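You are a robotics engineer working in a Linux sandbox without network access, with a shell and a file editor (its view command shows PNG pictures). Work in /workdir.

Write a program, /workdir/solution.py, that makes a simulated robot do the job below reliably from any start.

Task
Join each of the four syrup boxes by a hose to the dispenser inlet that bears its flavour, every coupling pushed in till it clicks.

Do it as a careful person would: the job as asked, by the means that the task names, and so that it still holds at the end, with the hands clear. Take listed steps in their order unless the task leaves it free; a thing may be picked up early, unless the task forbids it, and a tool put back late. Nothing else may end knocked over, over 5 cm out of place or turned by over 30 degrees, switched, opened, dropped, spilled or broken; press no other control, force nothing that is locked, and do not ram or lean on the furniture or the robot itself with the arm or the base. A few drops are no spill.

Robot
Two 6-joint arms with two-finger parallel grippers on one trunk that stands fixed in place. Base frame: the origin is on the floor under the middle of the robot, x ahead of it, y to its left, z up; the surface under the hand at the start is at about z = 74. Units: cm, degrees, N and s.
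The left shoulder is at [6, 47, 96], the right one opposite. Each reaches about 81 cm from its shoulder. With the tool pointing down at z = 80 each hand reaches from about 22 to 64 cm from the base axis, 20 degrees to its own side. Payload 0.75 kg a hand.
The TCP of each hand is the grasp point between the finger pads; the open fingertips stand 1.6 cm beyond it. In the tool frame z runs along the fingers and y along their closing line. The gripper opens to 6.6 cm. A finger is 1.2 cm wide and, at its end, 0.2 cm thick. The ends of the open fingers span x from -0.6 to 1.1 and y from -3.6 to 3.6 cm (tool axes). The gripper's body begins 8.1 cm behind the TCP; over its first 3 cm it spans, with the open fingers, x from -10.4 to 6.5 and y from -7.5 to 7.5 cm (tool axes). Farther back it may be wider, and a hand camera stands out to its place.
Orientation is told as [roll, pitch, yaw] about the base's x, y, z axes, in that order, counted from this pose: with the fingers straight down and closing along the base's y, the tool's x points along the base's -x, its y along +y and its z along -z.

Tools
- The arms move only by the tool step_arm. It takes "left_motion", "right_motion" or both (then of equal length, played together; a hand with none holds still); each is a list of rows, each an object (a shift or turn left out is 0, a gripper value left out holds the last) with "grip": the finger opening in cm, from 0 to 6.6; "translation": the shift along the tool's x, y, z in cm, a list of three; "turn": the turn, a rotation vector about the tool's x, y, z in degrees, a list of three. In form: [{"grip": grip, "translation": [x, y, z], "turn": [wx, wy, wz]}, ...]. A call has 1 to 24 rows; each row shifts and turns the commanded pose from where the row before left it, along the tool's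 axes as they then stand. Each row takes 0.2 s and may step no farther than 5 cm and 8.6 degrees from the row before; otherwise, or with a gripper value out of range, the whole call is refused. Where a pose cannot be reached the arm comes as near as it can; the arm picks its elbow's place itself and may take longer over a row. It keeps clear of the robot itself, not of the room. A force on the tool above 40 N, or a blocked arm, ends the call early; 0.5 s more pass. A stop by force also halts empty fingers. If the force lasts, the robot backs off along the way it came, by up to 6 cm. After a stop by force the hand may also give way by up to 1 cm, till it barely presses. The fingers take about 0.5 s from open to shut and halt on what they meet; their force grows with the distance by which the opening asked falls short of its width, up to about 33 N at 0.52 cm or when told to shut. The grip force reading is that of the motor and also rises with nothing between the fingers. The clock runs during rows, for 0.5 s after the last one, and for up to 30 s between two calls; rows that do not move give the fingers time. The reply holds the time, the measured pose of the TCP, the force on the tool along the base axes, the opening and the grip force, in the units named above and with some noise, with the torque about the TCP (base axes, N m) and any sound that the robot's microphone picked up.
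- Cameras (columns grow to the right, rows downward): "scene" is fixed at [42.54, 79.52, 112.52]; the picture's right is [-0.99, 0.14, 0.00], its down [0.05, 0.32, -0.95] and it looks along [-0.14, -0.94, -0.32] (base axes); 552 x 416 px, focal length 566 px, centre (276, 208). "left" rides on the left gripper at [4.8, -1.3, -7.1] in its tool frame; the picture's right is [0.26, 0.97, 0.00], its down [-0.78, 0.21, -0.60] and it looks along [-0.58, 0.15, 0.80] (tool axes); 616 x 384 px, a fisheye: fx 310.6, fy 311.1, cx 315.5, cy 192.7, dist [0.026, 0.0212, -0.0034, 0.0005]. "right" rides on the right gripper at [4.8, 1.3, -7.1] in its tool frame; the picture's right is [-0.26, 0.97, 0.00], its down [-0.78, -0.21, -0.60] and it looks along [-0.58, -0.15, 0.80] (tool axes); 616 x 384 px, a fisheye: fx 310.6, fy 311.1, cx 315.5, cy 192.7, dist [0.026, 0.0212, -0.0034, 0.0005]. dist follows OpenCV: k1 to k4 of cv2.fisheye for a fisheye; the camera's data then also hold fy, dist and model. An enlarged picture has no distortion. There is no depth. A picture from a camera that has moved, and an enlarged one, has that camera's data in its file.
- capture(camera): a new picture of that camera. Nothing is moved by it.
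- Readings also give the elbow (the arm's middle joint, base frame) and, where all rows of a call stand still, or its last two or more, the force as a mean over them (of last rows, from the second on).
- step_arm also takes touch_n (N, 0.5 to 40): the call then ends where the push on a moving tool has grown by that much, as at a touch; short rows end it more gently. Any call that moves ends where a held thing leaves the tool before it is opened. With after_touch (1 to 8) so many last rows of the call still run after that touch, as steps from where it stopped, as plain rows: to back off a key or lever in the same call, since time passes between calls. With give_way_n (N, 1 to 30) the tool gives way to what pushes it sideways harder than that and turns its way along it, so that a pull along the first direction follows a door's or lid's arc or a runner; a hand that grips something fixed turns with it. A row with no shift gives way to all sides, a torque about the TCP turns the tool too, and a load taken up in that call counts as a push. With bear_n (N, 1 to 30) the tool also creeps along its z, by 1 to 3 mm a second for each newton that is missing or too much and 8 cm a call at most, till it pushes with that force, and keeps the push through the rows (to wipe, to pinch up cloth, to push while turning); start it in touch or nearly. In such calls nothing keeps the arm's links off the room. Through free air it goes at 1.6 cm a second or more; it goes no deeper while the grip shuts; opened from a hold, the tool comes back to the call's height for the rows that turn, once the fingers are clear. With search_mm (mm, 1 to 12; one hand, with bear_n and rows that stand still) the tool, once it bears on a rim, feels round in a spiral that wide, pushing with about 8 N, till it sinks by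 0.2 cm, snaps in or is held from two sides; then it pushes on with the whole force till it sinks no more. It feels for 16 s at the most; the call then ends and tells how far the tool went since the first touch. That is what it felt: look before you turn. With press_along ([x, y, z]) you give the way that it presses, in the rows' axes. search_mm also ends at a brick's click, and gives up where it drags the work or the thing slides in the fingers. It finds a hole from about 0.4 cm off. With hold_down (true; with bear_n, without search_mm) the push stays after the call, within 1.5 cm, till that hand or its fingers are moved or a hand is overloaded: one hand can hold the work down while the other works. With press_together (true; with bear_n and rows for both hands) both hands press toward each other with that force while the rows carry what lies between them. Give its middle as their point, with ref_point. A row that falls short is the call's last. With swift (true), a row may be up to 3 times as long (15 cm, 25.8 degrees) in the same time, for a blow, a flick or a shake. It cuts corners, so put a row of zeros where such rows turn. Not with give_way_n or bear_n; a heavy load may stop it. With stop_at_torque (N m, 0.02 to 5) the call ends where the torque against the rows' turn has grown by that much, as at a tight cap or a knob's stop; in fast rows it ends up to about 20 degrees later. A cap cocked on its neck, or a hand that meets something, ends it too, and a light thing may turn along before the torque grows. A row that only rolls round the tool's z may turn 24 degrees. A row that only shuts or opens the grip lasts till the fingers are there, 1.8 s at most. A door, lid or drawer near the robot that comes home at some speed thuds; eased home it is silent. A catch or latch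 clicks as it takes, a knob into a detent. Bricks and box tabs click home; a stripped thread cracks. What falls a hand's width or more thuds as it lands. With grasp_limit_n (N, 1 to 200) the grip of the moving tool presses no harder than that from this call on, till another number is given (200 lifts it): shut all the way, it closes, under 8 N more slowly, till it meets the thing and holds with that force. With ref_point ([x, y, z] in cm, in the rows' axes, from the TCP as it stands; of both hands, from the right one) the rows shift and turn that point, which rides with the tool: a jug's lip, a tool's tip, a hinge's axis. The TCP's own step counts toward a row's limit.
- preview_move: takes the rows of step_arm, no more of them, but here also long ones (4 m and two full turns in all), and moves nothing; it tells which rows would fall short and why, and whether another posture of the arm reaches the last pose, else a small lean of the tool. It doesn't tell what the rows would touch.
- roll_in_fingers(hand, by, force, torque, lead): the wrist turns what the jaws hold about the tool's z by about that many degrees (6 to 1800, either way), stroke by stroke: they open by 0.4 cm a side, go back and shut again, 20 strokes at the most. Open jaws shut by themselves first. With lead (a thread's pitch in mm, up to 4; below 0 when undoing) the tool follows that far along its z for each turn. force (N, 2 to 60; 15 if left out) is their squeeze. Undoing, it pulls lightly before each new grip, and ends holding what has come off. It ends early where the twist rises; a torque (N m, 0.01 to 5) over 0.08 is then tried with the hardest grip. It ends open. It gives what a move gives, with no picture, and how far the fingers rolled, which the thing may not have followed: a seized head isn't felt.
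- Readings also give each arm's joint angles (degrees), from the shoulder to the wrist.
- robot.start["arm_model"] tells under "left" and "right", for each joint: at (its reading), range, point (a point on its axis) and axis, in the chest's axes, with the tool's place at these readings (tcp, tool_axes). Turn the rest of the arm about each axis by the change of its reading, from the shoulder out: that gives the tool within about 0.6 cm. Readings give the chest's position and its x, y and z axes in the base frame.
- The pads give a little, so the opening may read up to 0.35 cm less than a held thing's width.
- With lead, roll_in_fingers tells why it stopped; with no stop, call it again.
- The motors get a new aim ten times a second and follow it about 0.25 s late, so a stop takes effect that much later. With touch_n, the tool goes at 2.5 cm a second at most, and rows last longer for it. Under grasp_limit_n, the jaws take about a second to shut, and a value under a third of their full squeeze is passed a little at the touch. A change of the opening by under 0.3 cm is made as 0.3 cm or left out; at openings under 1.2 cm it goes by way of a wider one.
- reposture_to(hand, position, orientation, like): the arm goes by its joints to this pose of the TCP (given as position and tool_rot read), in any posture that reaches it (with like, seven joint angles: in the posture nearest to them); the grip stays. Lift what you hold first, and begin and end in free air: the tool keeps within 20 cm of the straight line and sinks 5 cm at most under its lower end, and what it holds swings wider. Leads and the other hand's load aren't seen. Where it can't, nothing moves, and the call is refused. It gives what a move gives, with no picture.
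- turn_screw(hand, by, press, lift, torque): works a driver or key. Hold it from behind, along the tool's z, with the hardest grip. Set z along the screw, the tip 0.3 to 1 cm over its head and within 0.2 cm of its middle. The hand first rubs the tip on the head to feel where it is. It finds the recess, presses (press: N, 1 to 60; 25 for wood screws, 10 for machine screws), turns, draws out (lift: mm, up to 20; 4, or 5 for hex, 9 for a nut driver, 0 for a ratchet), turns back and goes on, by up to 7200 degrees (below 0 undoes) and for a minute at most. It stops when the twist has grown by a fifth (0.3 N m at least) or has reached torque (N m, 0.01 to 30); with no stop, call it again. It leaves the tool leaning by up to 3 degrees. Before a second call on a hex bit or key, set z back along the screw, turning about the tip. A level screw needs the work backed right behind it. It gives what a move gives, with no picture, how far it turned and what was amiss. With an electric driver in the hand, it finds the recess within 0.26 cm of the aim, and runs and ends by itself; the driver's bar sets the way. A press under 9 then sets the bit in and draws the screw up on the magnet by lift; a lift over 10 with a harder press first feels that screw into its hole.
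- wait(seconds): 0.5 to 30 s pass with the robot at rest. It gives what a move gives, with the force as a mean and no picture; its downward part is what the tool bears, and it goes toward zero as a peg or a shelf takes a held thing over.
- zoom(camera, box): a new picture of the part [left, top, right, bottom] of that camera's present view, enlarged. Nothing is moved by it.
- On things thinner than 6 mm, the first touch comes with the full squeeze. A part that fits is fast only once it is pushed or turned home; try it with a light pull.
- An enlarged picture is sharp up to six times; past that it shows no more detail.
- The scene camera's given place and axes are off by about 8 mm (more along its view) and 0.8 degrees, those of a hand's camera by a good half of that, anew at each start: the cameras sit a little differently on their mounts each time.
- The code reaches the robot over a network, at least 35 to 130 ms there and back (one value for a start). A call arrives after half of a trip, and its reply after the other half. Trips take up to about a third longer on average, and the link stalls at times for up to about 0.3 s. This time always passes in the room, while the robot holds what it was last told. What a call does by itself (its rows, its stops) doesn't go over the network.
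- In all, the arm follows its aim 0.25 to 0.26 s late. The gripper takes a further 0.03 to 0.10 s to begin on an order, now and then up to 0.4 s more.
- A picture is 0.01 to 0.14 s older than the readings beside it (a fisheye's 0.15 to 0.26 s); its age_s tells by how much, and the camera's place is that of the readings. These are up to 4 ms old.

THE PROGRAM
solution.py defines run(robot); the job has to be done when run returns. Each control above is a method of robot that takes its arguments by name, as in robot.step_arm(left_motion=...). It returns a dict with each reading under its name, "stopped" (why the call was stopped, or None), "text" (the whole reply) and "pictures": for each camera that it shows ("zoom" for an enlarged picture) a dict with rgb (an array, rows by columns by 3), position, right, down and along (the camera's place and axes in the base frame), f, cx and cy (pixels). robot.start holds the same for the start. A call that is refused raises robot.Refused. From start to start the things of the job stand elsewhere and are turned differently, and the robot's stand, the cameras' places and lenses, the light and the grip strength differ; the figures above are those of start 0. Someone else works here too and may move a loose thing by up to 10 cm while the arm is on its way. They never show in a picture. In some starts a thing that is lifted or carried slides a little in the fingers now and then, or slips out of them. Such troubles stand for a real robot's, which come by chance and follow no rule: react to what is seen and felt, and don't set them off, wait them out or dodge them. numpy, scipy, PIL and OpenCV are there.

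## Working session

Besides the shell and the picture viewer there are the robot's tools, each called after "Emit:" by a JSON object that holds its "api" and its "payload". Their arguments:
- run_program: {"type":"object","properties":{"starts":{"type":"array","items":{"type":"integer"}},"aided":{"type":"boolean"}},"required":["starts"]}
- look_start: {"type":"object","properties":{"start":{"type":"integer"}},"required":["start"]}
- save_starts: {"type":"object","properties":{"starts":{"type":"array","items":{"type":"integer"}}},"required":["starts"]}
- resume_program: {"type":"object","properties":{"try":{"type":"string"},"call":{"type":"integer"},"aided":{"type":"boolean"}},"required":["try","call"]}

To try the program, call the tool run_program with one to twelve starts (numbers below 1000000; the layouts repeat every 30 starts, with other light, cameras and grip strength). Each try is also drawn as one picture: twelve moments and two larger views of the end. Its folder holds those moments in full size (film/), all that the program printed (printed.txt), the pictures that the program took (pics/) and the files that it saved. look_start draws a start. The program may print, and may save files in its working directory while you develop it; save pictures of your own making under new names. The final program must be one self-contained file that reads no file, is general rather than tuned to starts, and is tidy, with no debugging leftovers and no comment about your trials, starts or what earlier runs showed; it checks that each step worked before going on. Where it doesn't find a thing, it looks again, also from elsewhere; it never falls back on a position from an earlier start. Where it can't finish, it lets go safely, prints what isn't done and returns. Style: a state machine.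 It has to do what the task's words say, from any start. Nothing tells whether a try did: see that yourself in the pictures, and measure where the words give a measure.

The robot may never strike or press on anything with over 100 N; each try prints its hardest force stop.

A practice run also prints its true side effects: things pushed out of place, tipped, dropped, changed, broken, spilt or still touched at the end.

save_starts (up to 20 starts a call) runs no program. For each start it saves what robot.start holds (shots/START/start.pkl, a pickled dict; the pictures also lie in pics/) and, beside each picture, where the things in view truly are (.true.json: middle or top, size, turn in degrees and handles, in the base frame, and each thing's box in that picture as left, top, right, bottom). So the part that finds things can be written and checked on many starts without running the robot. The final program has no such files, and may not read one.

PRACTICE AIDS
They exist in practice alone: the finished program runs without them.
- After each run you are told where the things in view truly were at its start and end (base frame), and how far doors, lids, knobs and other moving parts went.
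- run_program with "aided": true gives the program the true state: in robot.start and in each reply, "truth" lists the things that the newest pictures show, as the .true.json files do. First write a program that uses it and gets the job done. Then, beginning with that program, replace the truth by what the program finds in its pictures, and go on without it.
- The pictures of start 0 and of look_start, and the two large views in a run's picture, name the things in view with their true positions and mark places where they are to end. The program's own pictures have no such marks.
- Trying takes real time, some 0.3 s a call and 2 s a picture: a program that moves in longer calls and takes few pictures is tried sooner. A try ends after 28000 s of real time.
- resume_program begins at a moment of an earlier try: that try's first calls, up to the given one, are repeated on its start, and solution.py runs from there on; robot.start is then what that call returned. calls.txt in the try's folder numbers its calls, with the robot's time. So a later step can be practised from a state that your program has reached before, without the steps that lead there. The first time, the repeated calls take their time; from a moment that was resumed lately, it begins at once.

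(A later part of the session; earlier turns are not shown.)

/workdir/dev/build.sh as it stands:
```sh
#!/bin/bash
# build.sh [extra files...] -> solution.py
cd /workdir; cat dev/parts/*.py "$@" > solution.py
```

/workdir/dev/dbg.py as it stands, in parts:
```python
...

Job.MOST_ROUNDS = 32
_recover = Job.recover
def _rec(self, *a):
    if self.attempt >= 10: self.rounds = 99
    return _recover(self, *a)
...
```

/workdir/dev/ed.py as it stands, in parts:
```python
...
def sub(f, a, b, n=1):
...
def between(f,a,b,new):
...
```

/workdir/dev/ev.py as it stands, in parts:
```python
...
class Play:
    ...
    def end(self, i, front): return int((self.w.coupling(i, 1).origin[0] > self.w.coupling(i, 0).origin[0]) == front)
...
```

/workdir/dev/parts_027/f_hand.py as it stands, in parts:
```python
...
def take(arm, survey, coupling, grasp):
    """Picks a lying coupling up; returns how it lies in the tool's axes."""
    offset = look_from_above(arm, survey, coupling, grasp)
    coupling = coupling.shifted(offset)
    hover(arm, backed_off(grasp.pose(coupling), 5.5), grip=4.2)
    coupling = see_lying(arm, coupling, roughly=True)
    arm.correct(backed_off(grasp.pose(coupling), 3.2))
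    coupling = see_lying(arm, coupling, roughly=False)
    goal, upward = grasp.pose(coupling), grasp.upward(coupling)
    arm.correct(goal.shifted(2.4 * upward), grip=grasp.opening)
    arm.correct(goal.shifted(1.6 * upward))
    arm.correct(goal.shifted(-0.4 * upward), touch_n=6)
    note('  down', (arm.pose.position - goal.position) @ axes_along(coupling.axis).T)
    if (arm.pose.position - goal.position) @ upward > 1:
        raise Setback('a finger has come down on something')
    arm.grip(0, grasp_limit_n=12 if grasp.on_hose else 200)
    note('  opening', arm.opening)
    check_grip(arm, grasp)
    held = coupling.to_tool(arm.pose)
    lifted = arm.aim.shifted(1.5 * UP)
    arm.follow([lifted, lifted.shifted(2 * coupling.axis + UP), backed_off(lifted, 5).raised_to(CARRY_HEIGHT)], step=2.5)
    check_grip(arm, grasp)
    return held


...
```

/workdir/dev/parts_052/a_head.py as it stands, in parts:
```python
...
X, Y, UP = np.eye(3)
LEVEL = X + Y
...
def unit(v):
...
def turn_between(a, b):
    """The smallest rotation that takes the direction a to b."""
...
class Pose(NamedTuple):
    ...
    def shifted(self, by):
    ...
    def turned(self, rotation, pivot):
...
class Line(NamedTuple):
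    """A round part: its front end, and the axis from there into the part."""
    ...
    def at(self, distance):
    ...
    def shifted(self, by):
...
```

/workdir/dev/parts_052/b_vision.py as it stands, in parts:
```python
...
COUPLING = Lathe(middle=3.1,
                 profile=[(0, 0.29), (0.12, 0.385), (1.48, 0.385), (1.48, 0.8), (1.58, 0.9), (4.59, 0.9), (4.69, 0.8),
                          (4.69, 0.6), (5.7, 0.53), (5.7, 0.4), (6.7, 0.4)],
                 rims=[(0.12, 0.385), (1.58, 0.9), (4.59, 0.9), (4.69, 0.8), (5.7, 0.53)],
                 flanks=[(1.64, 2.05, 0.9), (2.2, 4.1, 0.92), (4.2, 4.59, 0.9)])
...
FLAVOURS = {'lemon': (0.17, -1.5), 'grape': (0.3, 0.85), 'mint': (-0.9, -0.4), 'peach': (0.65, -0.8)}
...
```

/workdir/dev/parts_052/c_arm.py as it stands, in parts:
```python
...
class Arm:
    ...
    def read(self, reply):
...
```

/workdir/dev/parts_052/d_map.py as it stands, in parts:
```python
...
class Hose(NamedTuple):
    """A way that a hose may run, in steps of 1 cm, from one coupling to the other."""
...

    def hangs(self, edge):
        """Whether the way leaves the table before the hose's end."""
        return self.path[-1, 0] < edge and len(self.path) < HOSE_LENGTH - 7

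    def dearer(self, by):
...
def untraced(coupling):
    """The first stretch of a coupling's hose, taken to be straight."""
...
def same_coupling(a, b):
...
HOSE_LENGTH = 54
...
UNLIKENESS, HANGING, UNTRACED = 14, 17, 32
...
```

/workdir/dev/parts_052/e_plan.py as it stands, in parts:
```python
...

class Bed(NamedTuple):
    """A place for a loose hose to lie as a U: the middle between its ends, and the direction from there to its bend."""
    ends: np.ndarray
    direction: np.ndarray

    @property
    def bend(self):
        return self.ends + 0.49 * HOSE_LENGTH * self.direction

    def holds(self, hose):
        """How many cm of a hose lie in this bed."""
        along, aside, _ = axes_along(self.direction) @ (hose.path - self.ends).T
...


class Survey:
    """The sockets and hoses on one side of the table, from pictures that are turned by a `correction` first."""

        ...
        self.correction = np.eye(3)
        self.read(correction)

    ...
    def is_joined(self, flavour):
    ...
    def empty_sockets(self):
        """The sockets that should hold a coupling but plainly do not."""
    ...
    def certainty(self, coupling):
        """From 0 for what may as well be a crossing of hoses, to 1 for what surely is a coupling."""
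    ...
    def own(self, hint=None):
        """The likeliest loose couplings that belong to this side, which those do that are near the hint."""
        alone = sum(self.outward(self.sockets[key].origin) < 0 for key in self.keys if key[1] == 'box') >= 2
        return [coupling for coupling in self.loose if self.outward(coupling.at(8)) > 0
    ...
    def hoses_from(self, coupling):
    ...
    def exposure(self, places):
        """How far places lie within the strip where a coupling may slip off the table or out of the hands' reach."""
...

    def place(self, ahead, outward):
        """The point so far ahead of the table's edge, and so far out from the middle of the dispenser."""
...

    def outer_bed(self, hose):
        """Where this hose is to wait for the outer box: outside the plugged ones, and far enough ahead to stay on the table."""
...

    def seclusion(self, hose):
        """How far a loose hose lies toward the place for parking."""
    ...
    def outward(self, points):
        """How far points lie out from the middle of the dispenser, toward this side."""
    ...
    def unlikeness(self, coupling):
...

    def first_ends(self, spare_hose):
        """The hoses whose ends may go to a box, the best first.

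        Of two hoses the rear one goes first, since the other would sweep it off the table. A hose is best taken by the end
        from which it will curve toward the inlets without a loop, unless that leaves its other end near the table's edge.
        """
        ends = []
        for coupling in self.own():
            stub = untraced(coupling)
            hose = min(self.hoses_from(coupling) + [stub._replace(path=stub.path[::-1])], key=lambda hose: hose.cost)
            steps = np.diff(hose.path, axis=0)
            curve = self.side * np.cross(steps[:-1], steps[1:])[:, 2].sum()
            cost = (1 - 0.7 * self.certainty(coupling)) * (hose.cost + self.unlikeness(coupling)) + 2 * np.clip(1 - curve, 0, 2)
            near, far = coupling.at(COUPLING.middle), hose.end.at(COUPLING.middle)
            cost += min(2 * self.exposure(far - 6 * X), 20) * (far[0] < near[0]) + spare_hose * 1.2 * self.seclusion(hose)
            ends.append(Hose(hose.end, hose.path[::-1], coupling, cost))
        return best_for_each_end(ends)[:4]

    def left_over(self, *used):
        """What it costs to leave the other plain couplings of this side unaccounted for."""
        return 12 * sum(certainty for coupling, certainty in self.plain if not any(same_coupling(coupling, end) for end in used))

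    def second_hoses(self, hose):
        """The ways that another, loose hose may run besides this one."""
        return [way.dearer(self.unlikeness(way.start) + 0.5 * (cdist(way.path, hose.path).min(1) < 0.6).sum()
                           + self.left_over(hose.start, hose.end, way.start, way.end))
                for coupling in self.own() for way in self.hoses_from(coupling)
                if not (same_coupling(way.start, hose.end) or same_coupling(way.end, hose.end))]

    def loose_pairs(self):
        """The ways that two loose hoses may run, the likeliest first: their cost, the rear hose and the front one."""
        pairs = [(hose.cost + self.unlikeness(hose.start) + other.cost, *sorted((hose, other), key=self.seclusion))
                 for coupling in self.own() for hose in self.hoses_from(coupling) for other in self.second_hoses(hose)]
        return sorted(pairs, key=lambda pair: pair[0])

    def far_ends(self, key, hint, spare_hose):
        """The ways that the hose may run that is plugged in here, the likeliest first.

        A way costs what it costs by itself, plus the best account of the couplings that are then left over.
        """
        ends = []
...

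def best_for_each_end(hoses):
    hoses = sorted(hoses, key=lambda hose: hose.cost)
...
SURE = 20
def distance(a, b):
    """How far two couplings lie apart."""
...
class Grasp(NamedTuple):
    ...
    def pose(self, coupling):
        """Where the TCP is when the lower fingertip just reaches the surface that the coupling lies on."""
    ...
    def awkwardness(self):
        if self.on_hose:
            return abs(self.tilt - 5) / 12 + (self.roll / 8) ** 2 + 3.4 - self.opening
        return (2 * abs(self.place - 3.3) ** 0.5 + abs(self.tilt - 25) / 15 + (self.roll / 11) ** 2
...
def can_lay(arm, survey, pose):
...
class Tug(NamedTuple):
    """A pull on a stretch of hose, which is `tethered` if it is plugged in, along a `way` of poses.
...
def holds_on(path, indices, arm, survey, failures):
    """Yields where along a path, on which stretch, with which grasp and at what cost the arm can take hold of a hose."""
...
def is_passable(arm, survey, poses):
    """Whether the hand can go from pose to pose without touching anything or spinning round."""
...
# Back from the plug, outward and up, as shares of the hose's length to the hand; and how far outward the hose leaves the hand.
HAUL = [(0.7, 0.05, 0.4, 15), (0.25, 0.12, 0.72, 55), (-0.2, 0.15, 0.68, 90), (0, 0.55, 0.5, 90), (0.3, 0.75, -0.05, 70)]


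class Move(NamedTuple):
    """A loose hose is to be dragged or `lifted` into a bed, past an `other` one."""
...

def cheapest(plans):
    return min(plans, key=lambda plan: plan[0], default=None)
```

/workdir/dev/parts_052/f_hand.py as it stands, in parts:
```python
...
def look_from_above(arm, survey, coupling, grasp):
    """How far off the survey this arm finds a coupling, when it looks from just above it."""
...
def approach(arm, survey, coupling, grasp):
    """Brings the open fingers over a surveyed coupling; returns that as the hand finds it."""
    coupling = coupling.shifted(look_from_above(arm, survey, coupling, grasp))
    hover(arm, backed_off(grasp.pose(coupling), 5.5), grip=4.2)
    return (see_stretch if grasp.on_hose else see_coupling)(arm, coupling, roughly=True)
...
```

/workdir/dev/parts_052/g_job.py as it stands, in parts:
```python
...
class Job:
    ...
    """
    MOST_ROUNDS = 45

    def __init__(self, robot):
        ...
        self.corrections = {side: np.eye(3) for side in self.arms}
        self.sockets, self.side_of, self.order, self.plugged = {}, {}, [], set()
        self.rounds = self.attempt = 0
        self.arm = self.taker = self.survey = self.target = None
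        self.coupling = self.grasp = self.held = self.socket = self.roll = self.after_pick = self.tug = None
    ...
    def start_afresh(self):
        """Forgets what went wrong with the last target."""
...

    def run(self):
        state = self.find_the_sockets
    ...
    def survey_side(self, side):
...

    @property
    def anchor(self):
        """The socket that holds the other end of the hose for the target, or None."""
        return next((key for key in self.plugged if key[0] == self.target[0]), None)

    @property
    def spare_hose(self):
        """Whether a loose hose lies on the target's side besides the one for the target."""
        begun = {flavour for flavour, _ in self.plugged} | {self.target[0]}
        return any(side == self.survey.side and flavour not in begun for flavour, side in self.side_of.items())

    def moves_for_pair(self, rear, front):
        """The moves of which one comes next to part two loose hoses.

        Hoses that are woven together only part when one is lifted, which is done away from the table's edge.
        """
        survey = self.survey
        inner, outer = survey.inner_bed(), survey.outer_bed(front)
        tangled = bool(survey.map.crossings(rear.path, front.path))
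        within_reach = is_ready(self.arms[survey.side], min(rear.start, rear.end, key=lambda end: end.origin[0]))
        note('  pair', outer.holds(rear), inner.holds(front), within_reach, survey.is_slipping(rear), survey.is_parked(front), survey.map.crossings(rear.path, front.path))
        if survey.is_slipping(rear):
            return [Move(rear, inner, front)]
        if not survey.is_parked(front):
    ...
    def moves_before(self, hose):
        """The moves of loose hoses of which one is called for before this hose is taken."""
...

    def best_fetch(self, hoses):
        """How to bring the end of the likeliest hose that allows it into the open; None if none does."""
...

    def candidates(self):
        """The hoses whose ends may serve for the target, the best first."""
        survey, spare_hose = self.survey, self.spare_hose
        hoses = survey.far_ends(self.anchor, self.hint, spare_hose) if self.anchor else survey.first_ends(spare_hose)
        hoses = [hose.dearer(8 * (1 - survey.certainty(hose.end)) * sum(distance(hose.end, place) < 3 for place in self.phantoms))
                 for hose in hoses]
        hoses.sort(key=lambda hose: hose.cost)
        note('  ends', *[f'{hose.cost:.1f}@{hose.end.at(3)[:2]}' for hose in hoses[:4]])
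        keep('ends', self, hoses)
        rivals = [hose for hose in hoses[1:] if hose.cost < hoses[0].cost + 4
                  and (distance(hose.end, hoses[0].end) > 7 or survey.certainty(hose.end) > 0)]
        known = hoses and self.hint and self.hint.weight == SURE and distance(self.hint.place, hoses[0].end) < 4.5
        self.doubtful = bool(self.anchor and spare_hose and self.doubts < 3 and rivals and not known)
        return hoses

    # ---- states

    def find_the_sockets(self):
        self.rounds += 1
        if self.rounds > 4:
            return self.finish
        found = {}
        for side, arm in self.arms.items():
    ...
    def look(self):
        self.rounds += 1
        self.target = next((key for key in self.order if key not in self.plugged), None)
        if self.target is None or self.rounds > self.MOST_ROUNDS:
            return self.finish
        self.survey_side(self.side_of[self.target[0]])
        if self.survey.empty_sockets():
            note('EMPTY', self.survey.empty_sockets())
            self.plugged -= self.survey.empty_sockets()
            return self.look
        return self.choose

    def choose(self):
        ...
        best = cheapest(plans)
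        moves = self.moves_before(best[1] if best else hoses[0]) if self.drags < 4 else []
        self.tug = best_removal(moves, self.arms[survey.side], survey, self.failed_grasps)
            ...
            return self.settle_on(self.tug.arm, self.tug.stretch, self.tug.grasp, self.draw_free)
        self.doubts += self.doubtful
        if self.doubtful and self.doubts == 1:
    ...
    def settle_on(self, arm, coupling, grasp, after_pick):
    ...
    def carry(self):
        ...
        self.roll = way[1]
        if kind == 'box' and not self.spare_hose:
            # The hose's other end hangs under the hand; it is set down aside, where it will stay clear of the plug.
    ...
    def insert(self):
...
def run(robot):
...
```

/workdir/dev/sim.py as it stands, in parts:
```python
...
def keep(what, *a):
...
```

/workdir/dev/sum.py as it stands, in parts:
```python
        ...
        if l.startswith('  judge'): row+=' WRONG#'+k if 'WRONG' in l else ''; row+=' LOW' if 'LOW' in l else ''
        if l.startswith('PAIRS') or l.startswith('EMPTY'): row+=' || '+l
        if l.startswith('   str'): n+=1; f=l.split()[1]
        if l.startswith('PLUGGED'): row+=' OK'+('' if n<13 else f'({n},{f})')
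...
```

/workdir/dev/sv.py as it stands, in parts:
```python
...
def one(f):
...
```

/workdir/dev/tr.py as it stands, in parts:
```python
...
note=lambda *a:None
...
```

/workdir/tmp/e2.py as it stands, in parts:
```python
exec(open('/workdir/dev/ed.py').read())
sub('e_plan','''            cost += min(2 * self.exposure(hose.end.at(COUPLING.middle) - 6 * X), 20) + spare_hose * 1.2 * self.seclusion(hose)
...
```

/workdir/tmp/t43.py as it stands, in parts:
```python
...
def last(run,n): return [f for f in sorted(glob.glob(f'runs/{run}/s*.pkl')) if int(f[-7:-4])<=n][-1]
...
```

View /workdir/tmp/v.png

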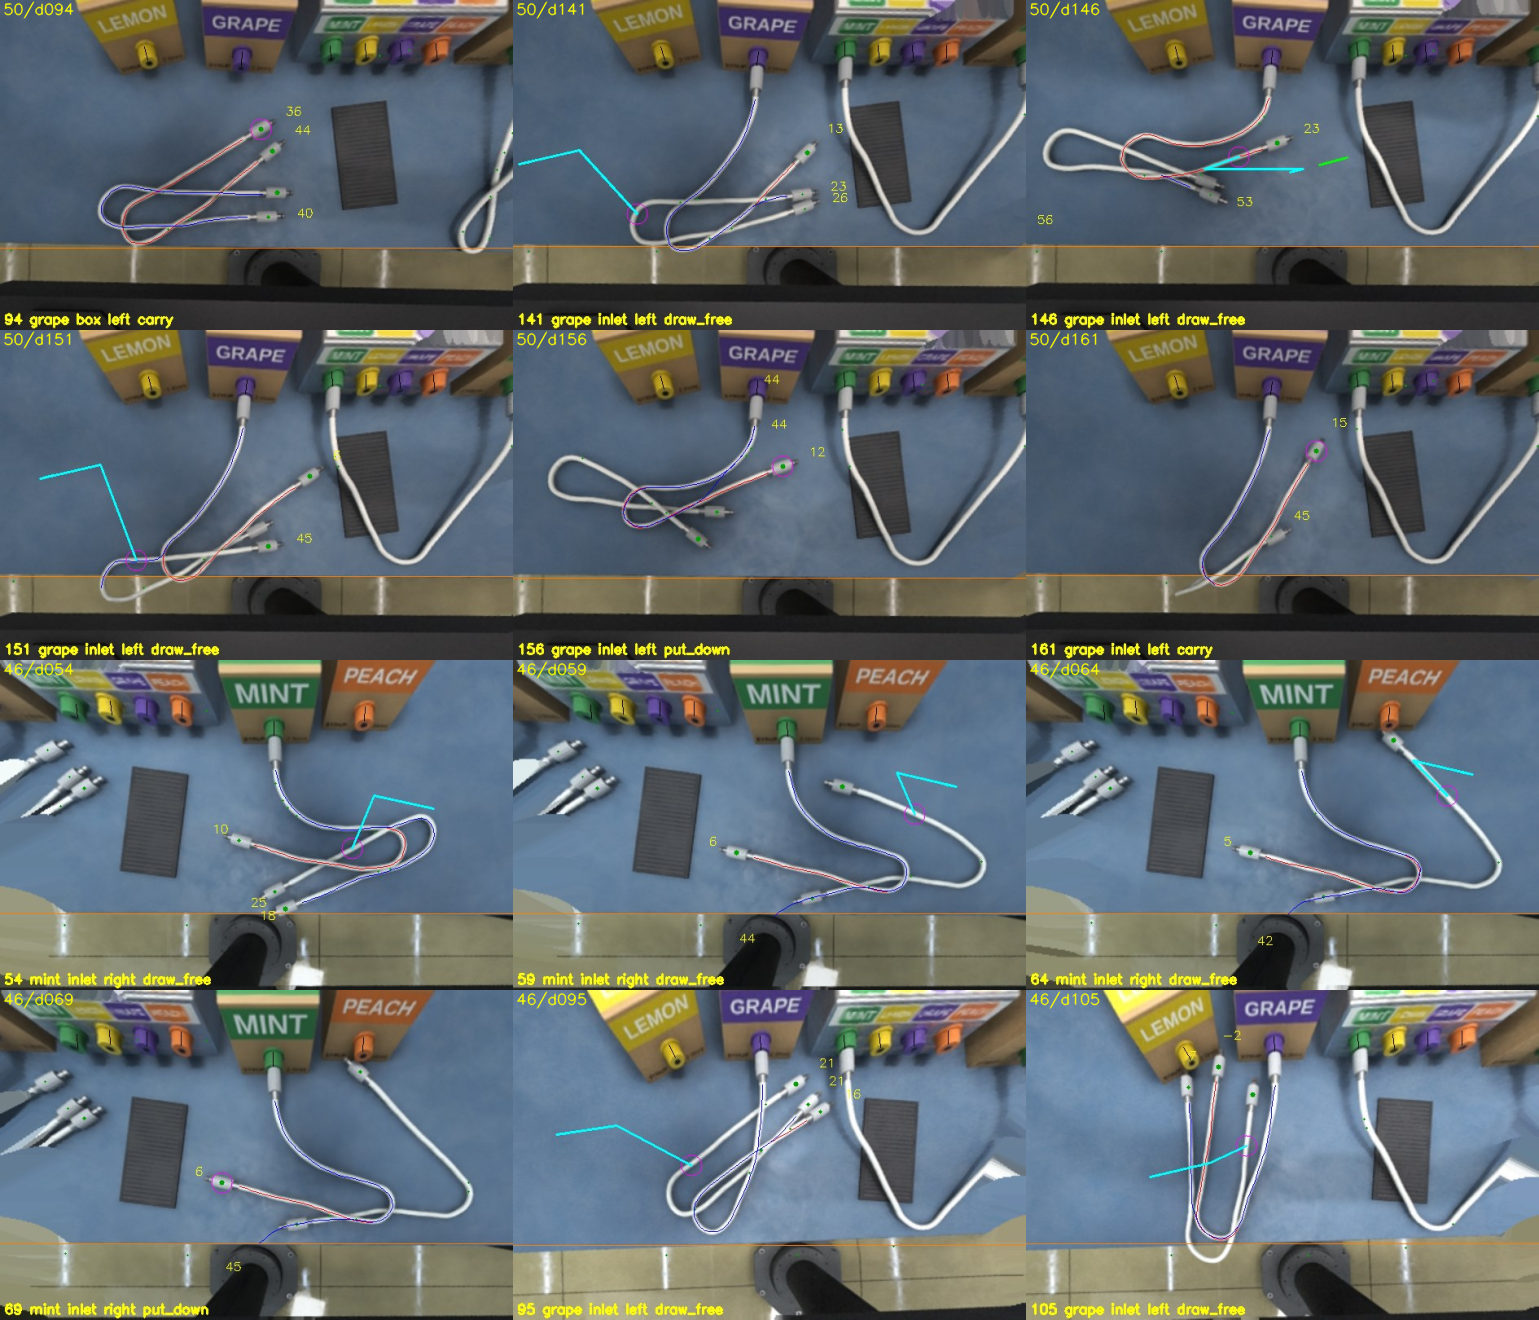

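```bash
cd /workdir; cat dev/ed.py; cat > tmp/e1.py <<'EOF'
exec(open('/workdir/dev/ed.py').read())
# ---- plan: beds and moves
between('e_plan','class Bed(NamedTuple):','class Survey:','')
between('e_plan','    def outer_bed(self, hose):','    def seclusion(self, hose):','''    def bed(self, hose):
        """Where a loose hose is to wait for the outer box: outside the plugged ones, and far enough ahead to stay on the table.

        The line leads from between its ends toward its bend.
        """
        ends = np.array([self.edge + 18, self.dispenser[1] + 31 * self.side, 0])
        return Line(ends, unit(self.side * Y + np.clip(hose.path[:, 0].mean() - ends[0], -4, 2) / 26 * X))

    def is_parked(self, hose):
        """Whether a loose hose lies well enough in its bed."""
        return bool(self.outward(hose.path).min() > 26 and hose.path[:, 0].mean() > self.edge + 11)

''')
between('e_plan','    def place(self, ahead, outward):','    def bed(self, hose):','')
between('e_plan','    def first_ends(self, spare_hose):','def best_for_each_end','''    def first_ends(self, spare_hose):
        """The loose hoses whose ends may go to a box, the best first.

        Of two hoses the rear one goes first, since the other would sweep it off the table. A hose is best taken by the end
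        from which it will curve toward the inlets without a loop, unless that leaves its other end near the table's edge.
        """
        ends = []
        rearmost = min([self.seclusion(rear) for _, rear, _ in self.loose_pairs()[:1]] * spare_hose, default=0)
        for coupling in self.own():
            stub = untraced(coupling)
            hose = min(self.hoses_from(coupling) + [stub._replace(path=stub.path[::-1])], key=lambda hose: hose.cost)
            steps = np.diff(hose.path, axis=0)
            curve = self.side * np.cross(steps[:-1], steps[1:])[:, 2].sum()
            cost = (1 - 0.7 * self.certainty(coupling)) * (hose.cost + self.unlikeness(coupling)) + 2 * np.clip(1 - curve, 0, 2)
            near, far = coupling.at(COUPLING.middle), hose.end.at(COUPLING.middle)
            cost += min(2 * self.exposure(far - 6 * X), 20) * (far[0] < near[0])
            cost += spare_hose * 1.2 * max(0, self.seclusion(hose) - rearmost)
            ends.append(Hose(hose.end, hose.path[::-1], coupling, cost))
        return best_for_each_end(ends)[:4]

    def left_over(self, *used):
        """What it costs to leave the other plain couplings of this side unaccounted for."""
        return 12 * sum(certainty for coupling, certainty in self.plain if not any(same_coupling(coupling, end) for end in used))

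    def second_hoses(self, hose, key=None):
        """The ways that another hose may run besides this one: from the socket with this key, or loose."""
        starts = [(self.plugged[key], 0)] if key else [(coupling, self.unlikeness(coupling)) for coupling in self.own()]
        return [way.dearer(cost + 0.5 * (cdist(way.path, hose.path).min(1) < 0.6).sum()
                           + self.left_over(hose.start, hose.end, way.start, way.end))
                for coupling, cost in starts for way in self.hoses_from(coupling)
                if not (same_coupling(way.start, hose.end) or same_coupling(way.end, hose.end))]

    def loose_pairs(self):
        """The ways that two loose hoses may run, the likeliest first: their cost, the rear hose and the front one."""
        pairs = [(hose.cost + self.unlikeness(hose.start) + other.cost, *sorted((hose, other), key=self.seclusion))
                 for coupling in self.own() for hose in self.hoses_from(coupling) for other in self.second_hoses(hose)]
        return sorted(pairs, key=lambda pair: pair[0])

    def far_ends(self, key, hint, others):
        """The ways that the hose may run that is plugged in here, the likeliest first.

        A way costs what it costs by itself, plus the best account of the couplings that are then left over.
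        `others` has an entry for a second hose with a free end: the key of its socket, or None if it is loose.
        """
        ends = []
        for hose in self.hoses_from(self.plugged[key]) + [untraced(end).dearer(self.unlikeness(end)) for end in self.own(hint)]:
            accounts = [way.cost for other in others for way in self.second_hoses(hose, other)]
            hose = hose.dearer(min(accounts + [UNTRACED * len(others) + self.left_over(hose.end)]))
            hose = hose._replace(end=next((coupling for coupling in self.loose if same_coupling(coupling, hose.end)), hose.end))
            ends.append(hose.dearer(-hint.weight * np.exp(-(distance(hint.place, hose.end) / 6) ** 2) if hint else 0))
        return best_for_each_end(ends)


''')
between('e_plan','class Move(NamedTuple):','def cheapest(','''def parkings(hose, other, arm, survey, failures):
    """Yields ways to drag a loose hose into its bed, past an `other` one.

    The fingers take a leg of the hose's U, since they would flatten the bend. They keep away from the other hose, most of
    all from where that lies on this one and would ride along.
    """
    path, bed = hose.path * LEVEL, survey.bed(hose)
    apex, bend = np.linalg.norm(path - (path[0] + path[-1]) / 2, axis=1).argmax(), bed.at(0.49 * HOSE_LENGTH)
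    # A hose that is dragged broadside is held nearer its ends, or they would swing back.
    lever = 8 + 8 * unit((bed.origin + bend) / 2 - path.mean(0))[0] ** 2
    crossings = survey.map.crossings(hose.path, other.path) if other else []
    indices = range(7, len(path) - 7, 2) if len(path) > 0.7 * HOSE_LENGTH else []
    for i, stretch, grasp, cost in holds_on(hose.path, indices, arm, survey, failures):
        cost += 0.4 * abs(abs(i - apex) - lever) + (2 * max(0, 4 - cdist(other.path, hose.path[[i]]).min()) if other else 0)
        cost += sum(lower * (1 - abs(j - HOSE_LENGTH / 2) / 35) * (2 + 8 * np.exp(-((i - at) / 12) ** 2)) for at, j, lower in crossings)
        start = grasp.pose(stretch)
        laid = start.turned(turn_between(unit(path[apex] - path.mean(0)), bed.axis), path[apex]).shifted(bend - path[apex])
        for ahead in (0, 2, -2, -4, 4):
            way = [start.shifted(2.5 * UP)]
            way += [laid.shifted(ahead * X - back * bed.axis + up * UP) for back, up in [(8, 5), (-2, 4.5), (0, 0.5)]]
            if (min(pose.position[0] for pose in way[1:]) > survey.edge + 2 and can_lay(arm, survey, way[-1])
                    and is_passable(arm, survey, [start] + way)):
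                yield Tug(cost + 0.6 * abs(ahead), arm, stretch, grasp, way)
                break


''')
sub('e_plan',"(0.3, 0.75, -0.05, 70)]","(0.3, 0.75, 0, 70)]")
sub('e_plan',"return abs(self.tilt - 5) / 12 + (self.roll / 8) ** 2","return ((self.tilt - 5) / 13) ** 2 + (self.roll / 8) ** 2")
sub('f_hand',"""    coupling = coupling.shifted(look_from_above(arm, survey, coupling, grasp))
""","""    offset = look_from_above(arm, survey, coupling, grasp)
    if grasp.on_hose and arm.side == survey.side:
        # A straight hose looks the same all along, and the arm that made the survey is never far off it.
        offset -= (offset @ coupling.axis - np.clip(offset @ coupling.axis, -1, 1)) * coupling.axis
    coupling = coupling.shifted(offset)
""")
# ---- job
between('g_job','    @property\n    def spare_hose(self):','    def best_fetch(','''    @property
    def others(self):
        """For a second hose with a free end on the target's side: the socket that holds its other end, or None if it is loose."""
        return [(flavour, 'box') if (flavour, 'box') in self.plugged else None for flavour, side in self.side_of.items()
                if side == self.side_of[self.target[0]] and flavour != self.target[0] and (flavour, 'inlet') not in self.plugged]

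    def hose_in_the_way(self, hose):
        """The loose hose that is to wait aside before this one is taken, and the one that it has to be parted from; or two Nones."""
        survey = self.survey
        if self.others != [None]:
            return (None if self.anchor or self.others else hose), None
        if not self.anchor:
            return next(((front, rear) for _, rear, front in survey.loose_pairs()), (None, None))
        spare = min(survey.second_hoses(hose), key=lambda way: way.cost, default=None)
        return (spare, hose) if spare and spare.cost < UNTRACED else (None, None)

    def hasten_outer_box(self):
        """Lets the other box of this side have its turn as soon as this one has a hose, so that neither hose can fall."""
        flavour = next(flavour for flavour, side in self.side_of.items() if side == self.survey.side and flavour != self.target[0])
        self.order.remove((flavour, 'box'))
        self.order.insert(self.order.index((self.target[0], 'box')) + 1, (flavour, 'box'))

''')
between('g_job','    def candidates(self):','    # ---- states','''    def candidates(self):
        """The hoses whose ends may serve for the target, the best first; notes whether the best is in doubt."""
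        survey, others = self.survey, self.others
        if self.anchor:
            hoses = survey.far_ends(self.anchor, self.hint, others)
        else:
            hoses = survey.first_ends(others == [None])
        hoses = [hose.dearer(8 * (1 - survey.certainty(hose.end)) * sum(distance(hose.end, place) < 3 for place in self.phantoms))
                 for hose in hoses]
        # No box may get the free end of its neighbour's hose.
        foreign = survey.far_ends(others[0], None, [None]) if any(others) and not self.anchor else []
        risks = [sum(max(0, foreign[0].cost + 10 - way.cost) for way in foreign if same_coupling(way.end, hose.end)) for hose in hoses]
        hoses = sorted((hose.dearer(4 * risk) for hose, risk in zip(hoses, risks) if risk < 7), key=lambda hose: hose.cost)
        note('  ends', *[f'{hose.cost:.1f}@{hose.end.at(3)[:2]}' for hose in hoses[:4]], 'foreign' * bool(foreign), *[f'{way.cost:.1f}:{way.end.at(3)[:2]}' for way in foreign[:3]])
        keep('ends', self, hoses)
        rivals = [hose for hose in hoses[1:] if hose.cost < hoses[0].cost + 4
                  and (distance(hose.end, hoses[0].end) > 7 or survey.certainty(hose.end) > 0)]
        known = hoses and self.hint and self.hint.weight == SURE and distance(self.hint.place, hoses[0].end) < 4.5
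        self.doubtful = bool(self.anchor and others and self.doubts < 3 and rivals and not known)
        return hoses

''')
between('g_job',"        moves = self.moves_before(best[1]","        self.doubts += self.doubtful",'''        spare, other = self.hose_in_the_way(best[1] if best else hoses[0])
        if spare and not survey.is_parked(spare) and self.drags < 3:
            self.tug = cheapest(parkings(spare, other, self.arms[survey.side], survey, self.failed_grasps))
            if self.tug is not None:
                self.drags += 1
                return self.settle_on(self.tug.arm, self.tug.stretch, self.tug.grasp, self.draw_free)
        if other:
            crossings = survey.map.crossings(other.path, spare.path)
            note('  pair', survey.is_parked(spare), crossings)
            if any(lower for *_, lower in crossings) or crossings and not (self.anchor and survey.is_parked(spare)):
                note('HASTEN')
                self.hasten_outer_box()
                if self.anchor:
                    self.start_afresh()
                    return self.look
''')
sub('g_job',"if kind == 'box' and not self.spare_hose:","if kind == 'box' and self.others != [None]:")
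EOF
python3 tmp/e1.py; dev/build.sh dev/dbg.py; grep -n "spare_hose\|Move\b\|best_removal\|outer_bed\|inner_bed" dev/parts/* dev/sim.py dev/sr.py dev/tr.py dev/off.py dev/sv.py| cut -c1-170
```

```text
def _p(f):
    f += '' if f.endswith('.py') else '.py'
    return f if f.startswith('/') else '/workdir/dev/'+('parts/' if f[1]=='_' else '')+f
def sub(f, a, b, n=1):
    p=_p(f); s=open(p).read()
    assert a in s, (f,a[:60]); open(p,'w').write(s.replace(a,b,n))
def between(f,a,b,new):
    p=_p(f); s=open(p).read(); i=s.index(a); j=s.index(b,i) if b else len(s); open(p,'w').write(s[:i]+new+s[j:])
dev/parts/e_plan.py:148:    def first_ends(self, spare_hose):
dev/parts/e_plan.py:155:        rearmost = min([self.seclusion(rear) for _, rear, _ in self.loose_pairs()[:1]] * spare_hose, default=0)
dev/parts/e_plan.py:164:            cost += spare_hose * 1.2 * max(0, self.seclusion(hose) - rearmost)
```

```bash
cd /workdir; cat > tmp/e2.py <<'EOF'
exec(open('/workdir/dev/ed.py').read())
sub('e_plan',"alone = sum(self.outward(self.sockets[key].origin) < 0 for key in self.keys if key[1] == 'box') >= 2",
 "alone = all(self.is_joined(flavour) for flavour in FLAVOURS if self.outward(self.sockets[flavour, 'box'].origin) < 0)")
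between('e_plan','def parkings(','def cheapest(','''def parking_holds(hose, other, lever, arm, survey, failures):
    """Yields the cost, the stretch and the grasp of holds on a loose hose, best so far from its bend.

    They keep away from the `other` hose, most of all from where that lies on this one and would ride along.
    """
    path, crossings = hose.path, survey.map.crossings(hose.path, other.path) if other else []
    indices = range(7, len(path) - 7, 2) if len(path) > 0.7 * HOSE_LENGTH else []
    for i, stretch, grasp, cost in holds_on(path, indices, arm, survey, failures):
        cost += 0.4 * abs(abs(i - hose.apex) - lever) + (2 * max(0, 4 - cdist(other.path, path[[i]]).min()) if other else 0)
        cost += sum(lower * (1 - abs(j - HOSE_LENGTH / 2) / 35) * (2 + 8 * np.exp(-((i - at) / 12) ** 2)) for at, j, lower in crossings)
        yield cost, stretch, grasp


def best_parking(hose, other, arm, survey, failures):
    """The best tug that drags a loose hose into its bed, past an `other` one; or None."""
    bed, middle, apex = survey.bed(hose), hose.path.mean(0) * LEVEL, hose.path[hose.apex] * LEVEL
    bend, best = bed.at(0.49 * HOSE_LENGTH), None
    # The fingers take a leg, since they would flatten the bend; nearer its end if the hose goes broadside, or that would swing back.
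    lever = 8 + 8 * unit((bed.origin + bend) / 2 - middle)[0] ** 2
    for cost, stretch, grasp in sorted(parking_holds(hose, other, lever, arm, survey, failures), key=lambda hold: hold[0]):
        start = grasp.pose(stretch)
        laid = start.turned(turn_between(unit(apex - middle), bed.axis), apex).shifted(bend - apex)
        for ahead in (0, 2, -2, 4, -4):
            if best and best.cost <= cost + 0.6 * abs(ahead):
                break
            way = [start.shifted(2.5 * UP)]
            way += [laid.shifted(ahead * X - back * bed.axis + up * UP) for back, up in [(8, 5), (-2, 4.5), (0, 0.5)]]
            if (min(pose.position[0] for pose in way[1:]) > survey.edge + 2 and can_lay(arm, survey, way[-1])
                    and is_passable(arm, survey, [start] + way)):
                best = Tug(cost + 0.6 * abs(ahead), arm, stretch, grasp, way)
    return best


''')
sub('d_map',"    def hangs(self, edge):","""    @property
    def apex(self):
        \"\"\"The index of the middle of its bend.\"\"\"
        return np.linalg.norm(self.path - (self.path[0] + self.path[-1]) / 2, axis=1).argmax()

    def hangs(self, edge):""")
sub('g_job',"cheapest(parkings(spare, other, self.arms[survey.side], survey, self.failed_grasps))","best_parking(spare, other, self.arms[survey.side], survey, self.failed_grasps)")
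between('g_job',"        if other:\n","        self.doubts += self.doubtful",'''        if other and survey.side not in self.hastened and survey.are_tangled(spare, other):
            self.hasten_other_box()
            if self.anchor:
                return self.look
''')
between('g_job',"    def hasten_outer_box(self):","    def best_fetch(",'''    def hasten_other_box(self):
        """Lets the other box of this side have its turn as soon as this one has a hose, so that neither hose can fall."""
        note('HASTEN')
        flavour = next(flavour for flavour, side in self.side_of.items() if side == self.survey.side and flavour != self.target[0])
        self.order.remove((flavour, 'box'))
        self.order.insert(self.order.index((self.target[0], 'box')) + 1, (flavour, 'box'))
        self.hastened.add(self.survey.side)

''')
sub('e_plan',"    def seclusion(self, hose):",'''    def are_tangled(self, spare, hose):
        """Whether taking the hose may draw a spare one along, and toward the table's edge."""
        crossings = self.map.crossings(hose.path, spare.path)
        note('  pair', self.is_parked(spare), crossings)
        return any(lower or not self.is_parked(spare) for _, _, lower in crossings)

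    def seclusion(self, hose):''')
sub('g_job',"self.sockets, self.side_of, self.order, self.plugged = {}, {}, [], set()","self.sockets, self.side_of, self.order, self.plugged, self.hastened = {}, {}, [], set(), set()")
between('g_job',"        self.target = next((key for key in self.order","        self.survey_side(self.side_of",'''        if self.turns >= self.MOST_TURNS:
            self.order.sort(key=lambda key: key[0] == self.target[0])
            self.turns = 0
        target = next((key for key in self.order if key not in self.plugged), None)
        if target is None or self.rounds > self.MOST_ROUNDS:
            return self.finish
        if target != self.target:
            self.start_on(target)
        self.turns += 1
''')
between('g_job',"        self.arm = self.taker","    def run(self):",'''        self.arm = self.taker = self.survey = self.plugging = None
        self.coupling = self.grasp = self.held = self.socket = self.roll = self.after_pick = self.tug = None
        self.start_on(None)

    def start_on(self, target):
        """Turns to another socket, and forgets what went wrong with the last."""
        self.failed_grasps, self.phantoms, self.covered, self.failed_ways = [], [], [], []
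        self.turns = self.shifts = self.drags = self.doubts = self.regrips = 0
        self.target, self.doubtful, self.hint = target, False, None

''')
sub('g_job',"                self.start_afresh()\n","")
sub('g_job',"    MOST_ROUNDS = 45\n","    # Each look at the table begins a round. A socket that has had so many turns in a row waits for the others.\n    MOST_ROUNDS, MOST_TURNS = 60, 9\n")
sub('g_job',"            self.plugged -= self.survey.empty_sockets()\n","            self.plugged -= self.survey.empty_sockets()\n            self.start_on(None)\n")
sub('dbg',"Job.MOST_ROUNDS = 32","Job.MOST_ROUNDS = 38")
sub('dbg',"if self.attempt >= 10","if self.attempt >= 13")
sub('sum',"if l.startswith('PAIRS') or l.startswith('EMPTY'): row+=' || '+l","if l.startswith('PAIRS') or l.startswith('EMPTY'): row+=' || '+l\n        if l.startswith('HASTEN'): row+=' HASTEN#'+k")
EOF
python3 tmp/e2.py; dev/build.sh dev/dbg.py; export OMP_NUM_THREADS=1 OPENBLAS_NUM_THREADS=1; SHOW="pair ends HASTEN" python3 dev/oc.py 052s23:8 048s50:140 048s50:155 048s46:53 052s4:34 052s13:47 052s20:31 052s9:8
```

```text
048s50:140   ends 13.4@[38.47 17.19] 25.5@[31.61 17.97] 27.1@[29.23 17.57] 31.3@[26.59 28.79]  tug 5.8 top 7 3s
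052s23:8   ends 40.7@[ 26.7  -32.88] 41.5@[ 35.18 -22.79] 42.0@[ 39.99 -22.19] 42.4@[ 37.76 -23.4 ]    pair True [] 4s
048s50:155   ends 13.8@[41.14 20.95] 48.5@[44.17 26.18] 50.0@[50.61 25.29] 55.1@[37.09 44.95]    pair True [(np.int64(24), np.int64(9), np.True_), (np.int64(27), np.int64(40), np.True_), (np.int64(37), np.int64(2), np.True_), (np.int64(40), np.int64(50), np.False_) HASTEN 4s
048s46:53   ends 10.0@[40.58 -9.05] 21.4@[ 29.31 -16.66] 27.9@[ 32.1  -14.86] 37.5@[ 26.41 -11.24]  tug 11.1 top 7 4s
052s13:47   ends 4.2@[ 23.22 -28.09] 20.5@[ 29.02 -27.09] 25.6@[ 37.85 -39.89] 41.5@[ 35.48 -42.28]    pair True [(np.int64(26), np.int64(42), np.True_), (np.int64(36), np.int64(51), np.False_)] HASTEN 2s
052s4:34   ends 14.6@[46.59 28.94] 18.2@[31.95 30.35] 20.5@[30.16 32.34] 36.1@[32.79 36.94]    pair True [(np.int64(1), np.int64(51), np.True_), (np.int64(12), np.int64(40), np.True_), (np.int64(19), np.int64(33), np.True_)] HASTEN 3s
052s9:8   ends 6.2@[ 32.28 -13.74] 6.6@[ 38.08 -12.14] 17.8@[ 44.93 -29.14] 20.7@[ 39.93 -30.74]    pair True [(np.int64(18), np.int64(1), np.True_), (np.int64(27), np.int64(8), np.False_), (np.int64(32), np.int64(48), np.True_)] HASTEN 4s
052s20:31   ends 5.8@[27.25 20.11] 9.5@[48.12 35.34] 16.8@[32.04 20.31] 17.2@[37.69 20.92]  tug 3.9 top 7 4s
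```

View /workdir/tmp/v.png

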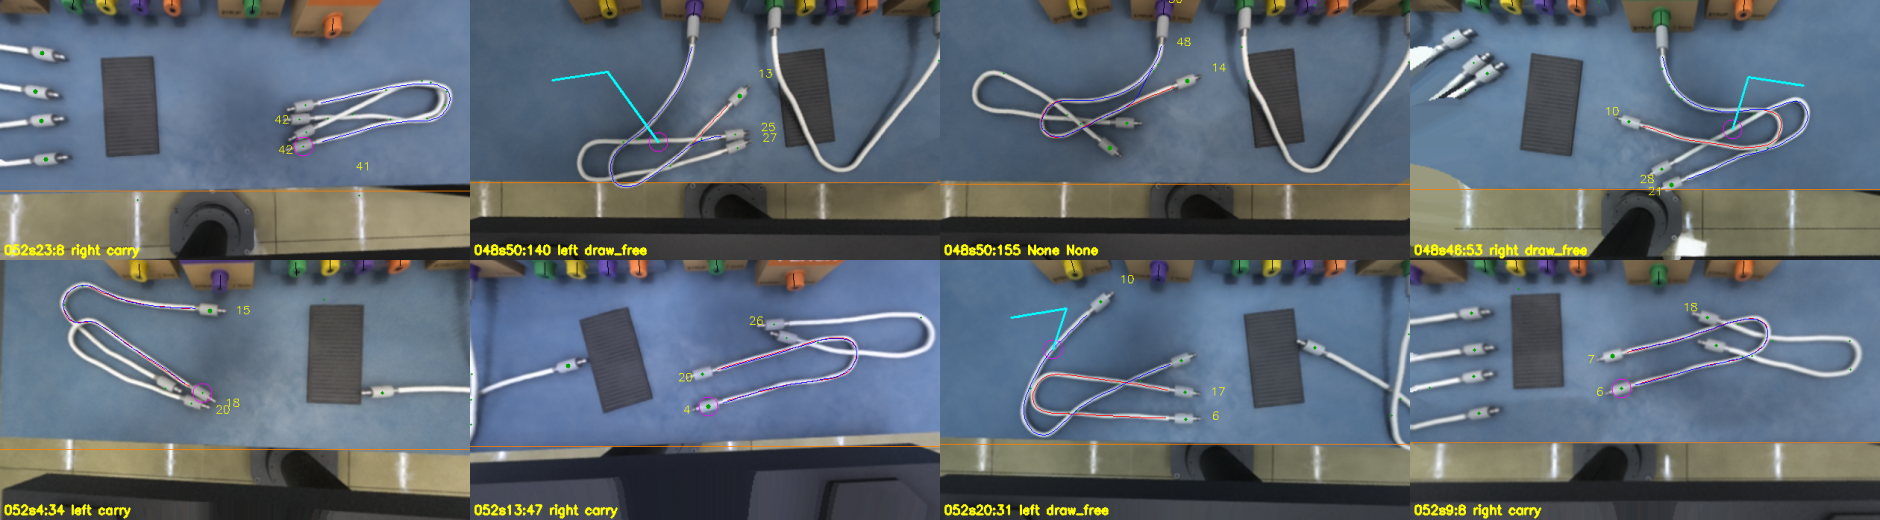

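```bash
cd /workdir; export OMP_NUM_THREADS=1 OPENBLAS_NUM_THREADS=1; time timeout 560 python3 dev/sim.py s3 4,13,20,1 2>&1 | tail -12 | cut -c1-700
```

```text
Traceback (most recent call last):
  File "/workdir/dev/sim.py", line 232, in <module>
    st, seed = a.split('.'); cases += [(name, s, int(seed)) for s in (range(30) if st == 'all' else sorted({c[0] for c in CROSS}) if st == 'x' else map(int, st.split(',')))]
    ^^^^^^^^
ValueError: not enough values to unpack (expected 2, got 1)
real	0m0.444s
user	0m0.330s
sys	0m0.091s
```

```bash
cd /workdir; export OMP_NUM_THREADS=1 OPENBLAS_NUM_THREADS=1; time timeout 560 python3 dev/sim.py s3 4,13,20,1.1 2>&1 | tail -12 | cut -c1-700; python3 dev/sr.py s3 all | cut -c1-900
```

```text
s3 ok 2/4 steps 28.5 time 129 {'slip': 1, 'guard': 3, 'TAUT': 2} {'drag': 10, '!pick:finholwhathe': 1, '!choo:clewhicouend': 2, 'fetch': 28, '?': 3, '!draw:hoscau': 10, 'shift': 12, '!pick:helthileftoo': 2, '!go_t:coudoeopewhe': 7, 'PHANTOM': 5, '!draw:for': 1, '!pick:for': 7, 'OTHER': 3, 'WRONG': 3}
1.1 ok guard slip 0:gb L drag|!pick:finholwhathe|gb L drag|gb L|mb R drag|4:mb R|gi R|!choo:clewhicouend|mi R fetch ?|!draw:hoscau|8:mi R fetch|mi R|lb L|li L shift|!pick:helthileftoo|12:li L shift|li R|!go_t:coudoeopewhe|li R fetch|li R|!pick:helthileftoo|16:li L fetch|!draw:hoscau|li L fetch|li R|pb R|20:pi R fetch|pi R
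4.1 BAD TAUT guard 0:mb R drag|mb R|gb L drag|gb L|4:lb L fetch|!draw:hoscau|lb L fetch|!draw:hoscau|lb L PHANTOM|!go_t:coudoeopewhe|lb L fetch|!draw:hoscau|8:lb L shift PHANTOM|!go_t:coudoeopewhe|lb L PHANTOM|!go_t:coudoeopewhe|lb L shift PHANTOM|!go_t:coudoeopewhe|lb L shift PHANTOM|!go_t:coudoeopewhe|12:lb L fetch|!draw:hoscau|mi R fetch|mi L|gi L fetch|!draw:hoscau|16:gi L fetch|!draw:hoscau|gi L fetch|!draw:for|gi L shift|!pick:fo
13.1 ok 0:gb L drag|gb L|mb R drag|mb R|4:pb R|gi R|mi R shift|mi R|8:lb L|li L fetch|li L fetch|!draw:hoscau|li L shift|12:li R|pi R shift|!go_t:coudoeopewhe|pi R fetch|pi R
20.1 BAD TAUT guard 0:mb R drag|mb R|pb R|gb L drag|4:gb L drag|gb L|!choo:clewhicouend|mi R fetch ? OTHER|8:mi L shift ? WRONG|mi R fetch|!draw:hoscau|mi L WRONG|gi L shift|12:gi L|pi R fetch OTHER|pi R fetch OTHER|pi R WRONG|16:lb L|!pick:for|lb L|!pick:for|lb L|!pick:for|lb L|!pick:for|20:lb L fetch|lb L fetch|lb L fetch|lb L fetch|24:lb L fetch|lb L fetch|lb L fetch|lb L|!pick:for|28:lb L shift|!pick:for
real	4m48.762s
user	8m27.722s
sys	0m1.913s
```

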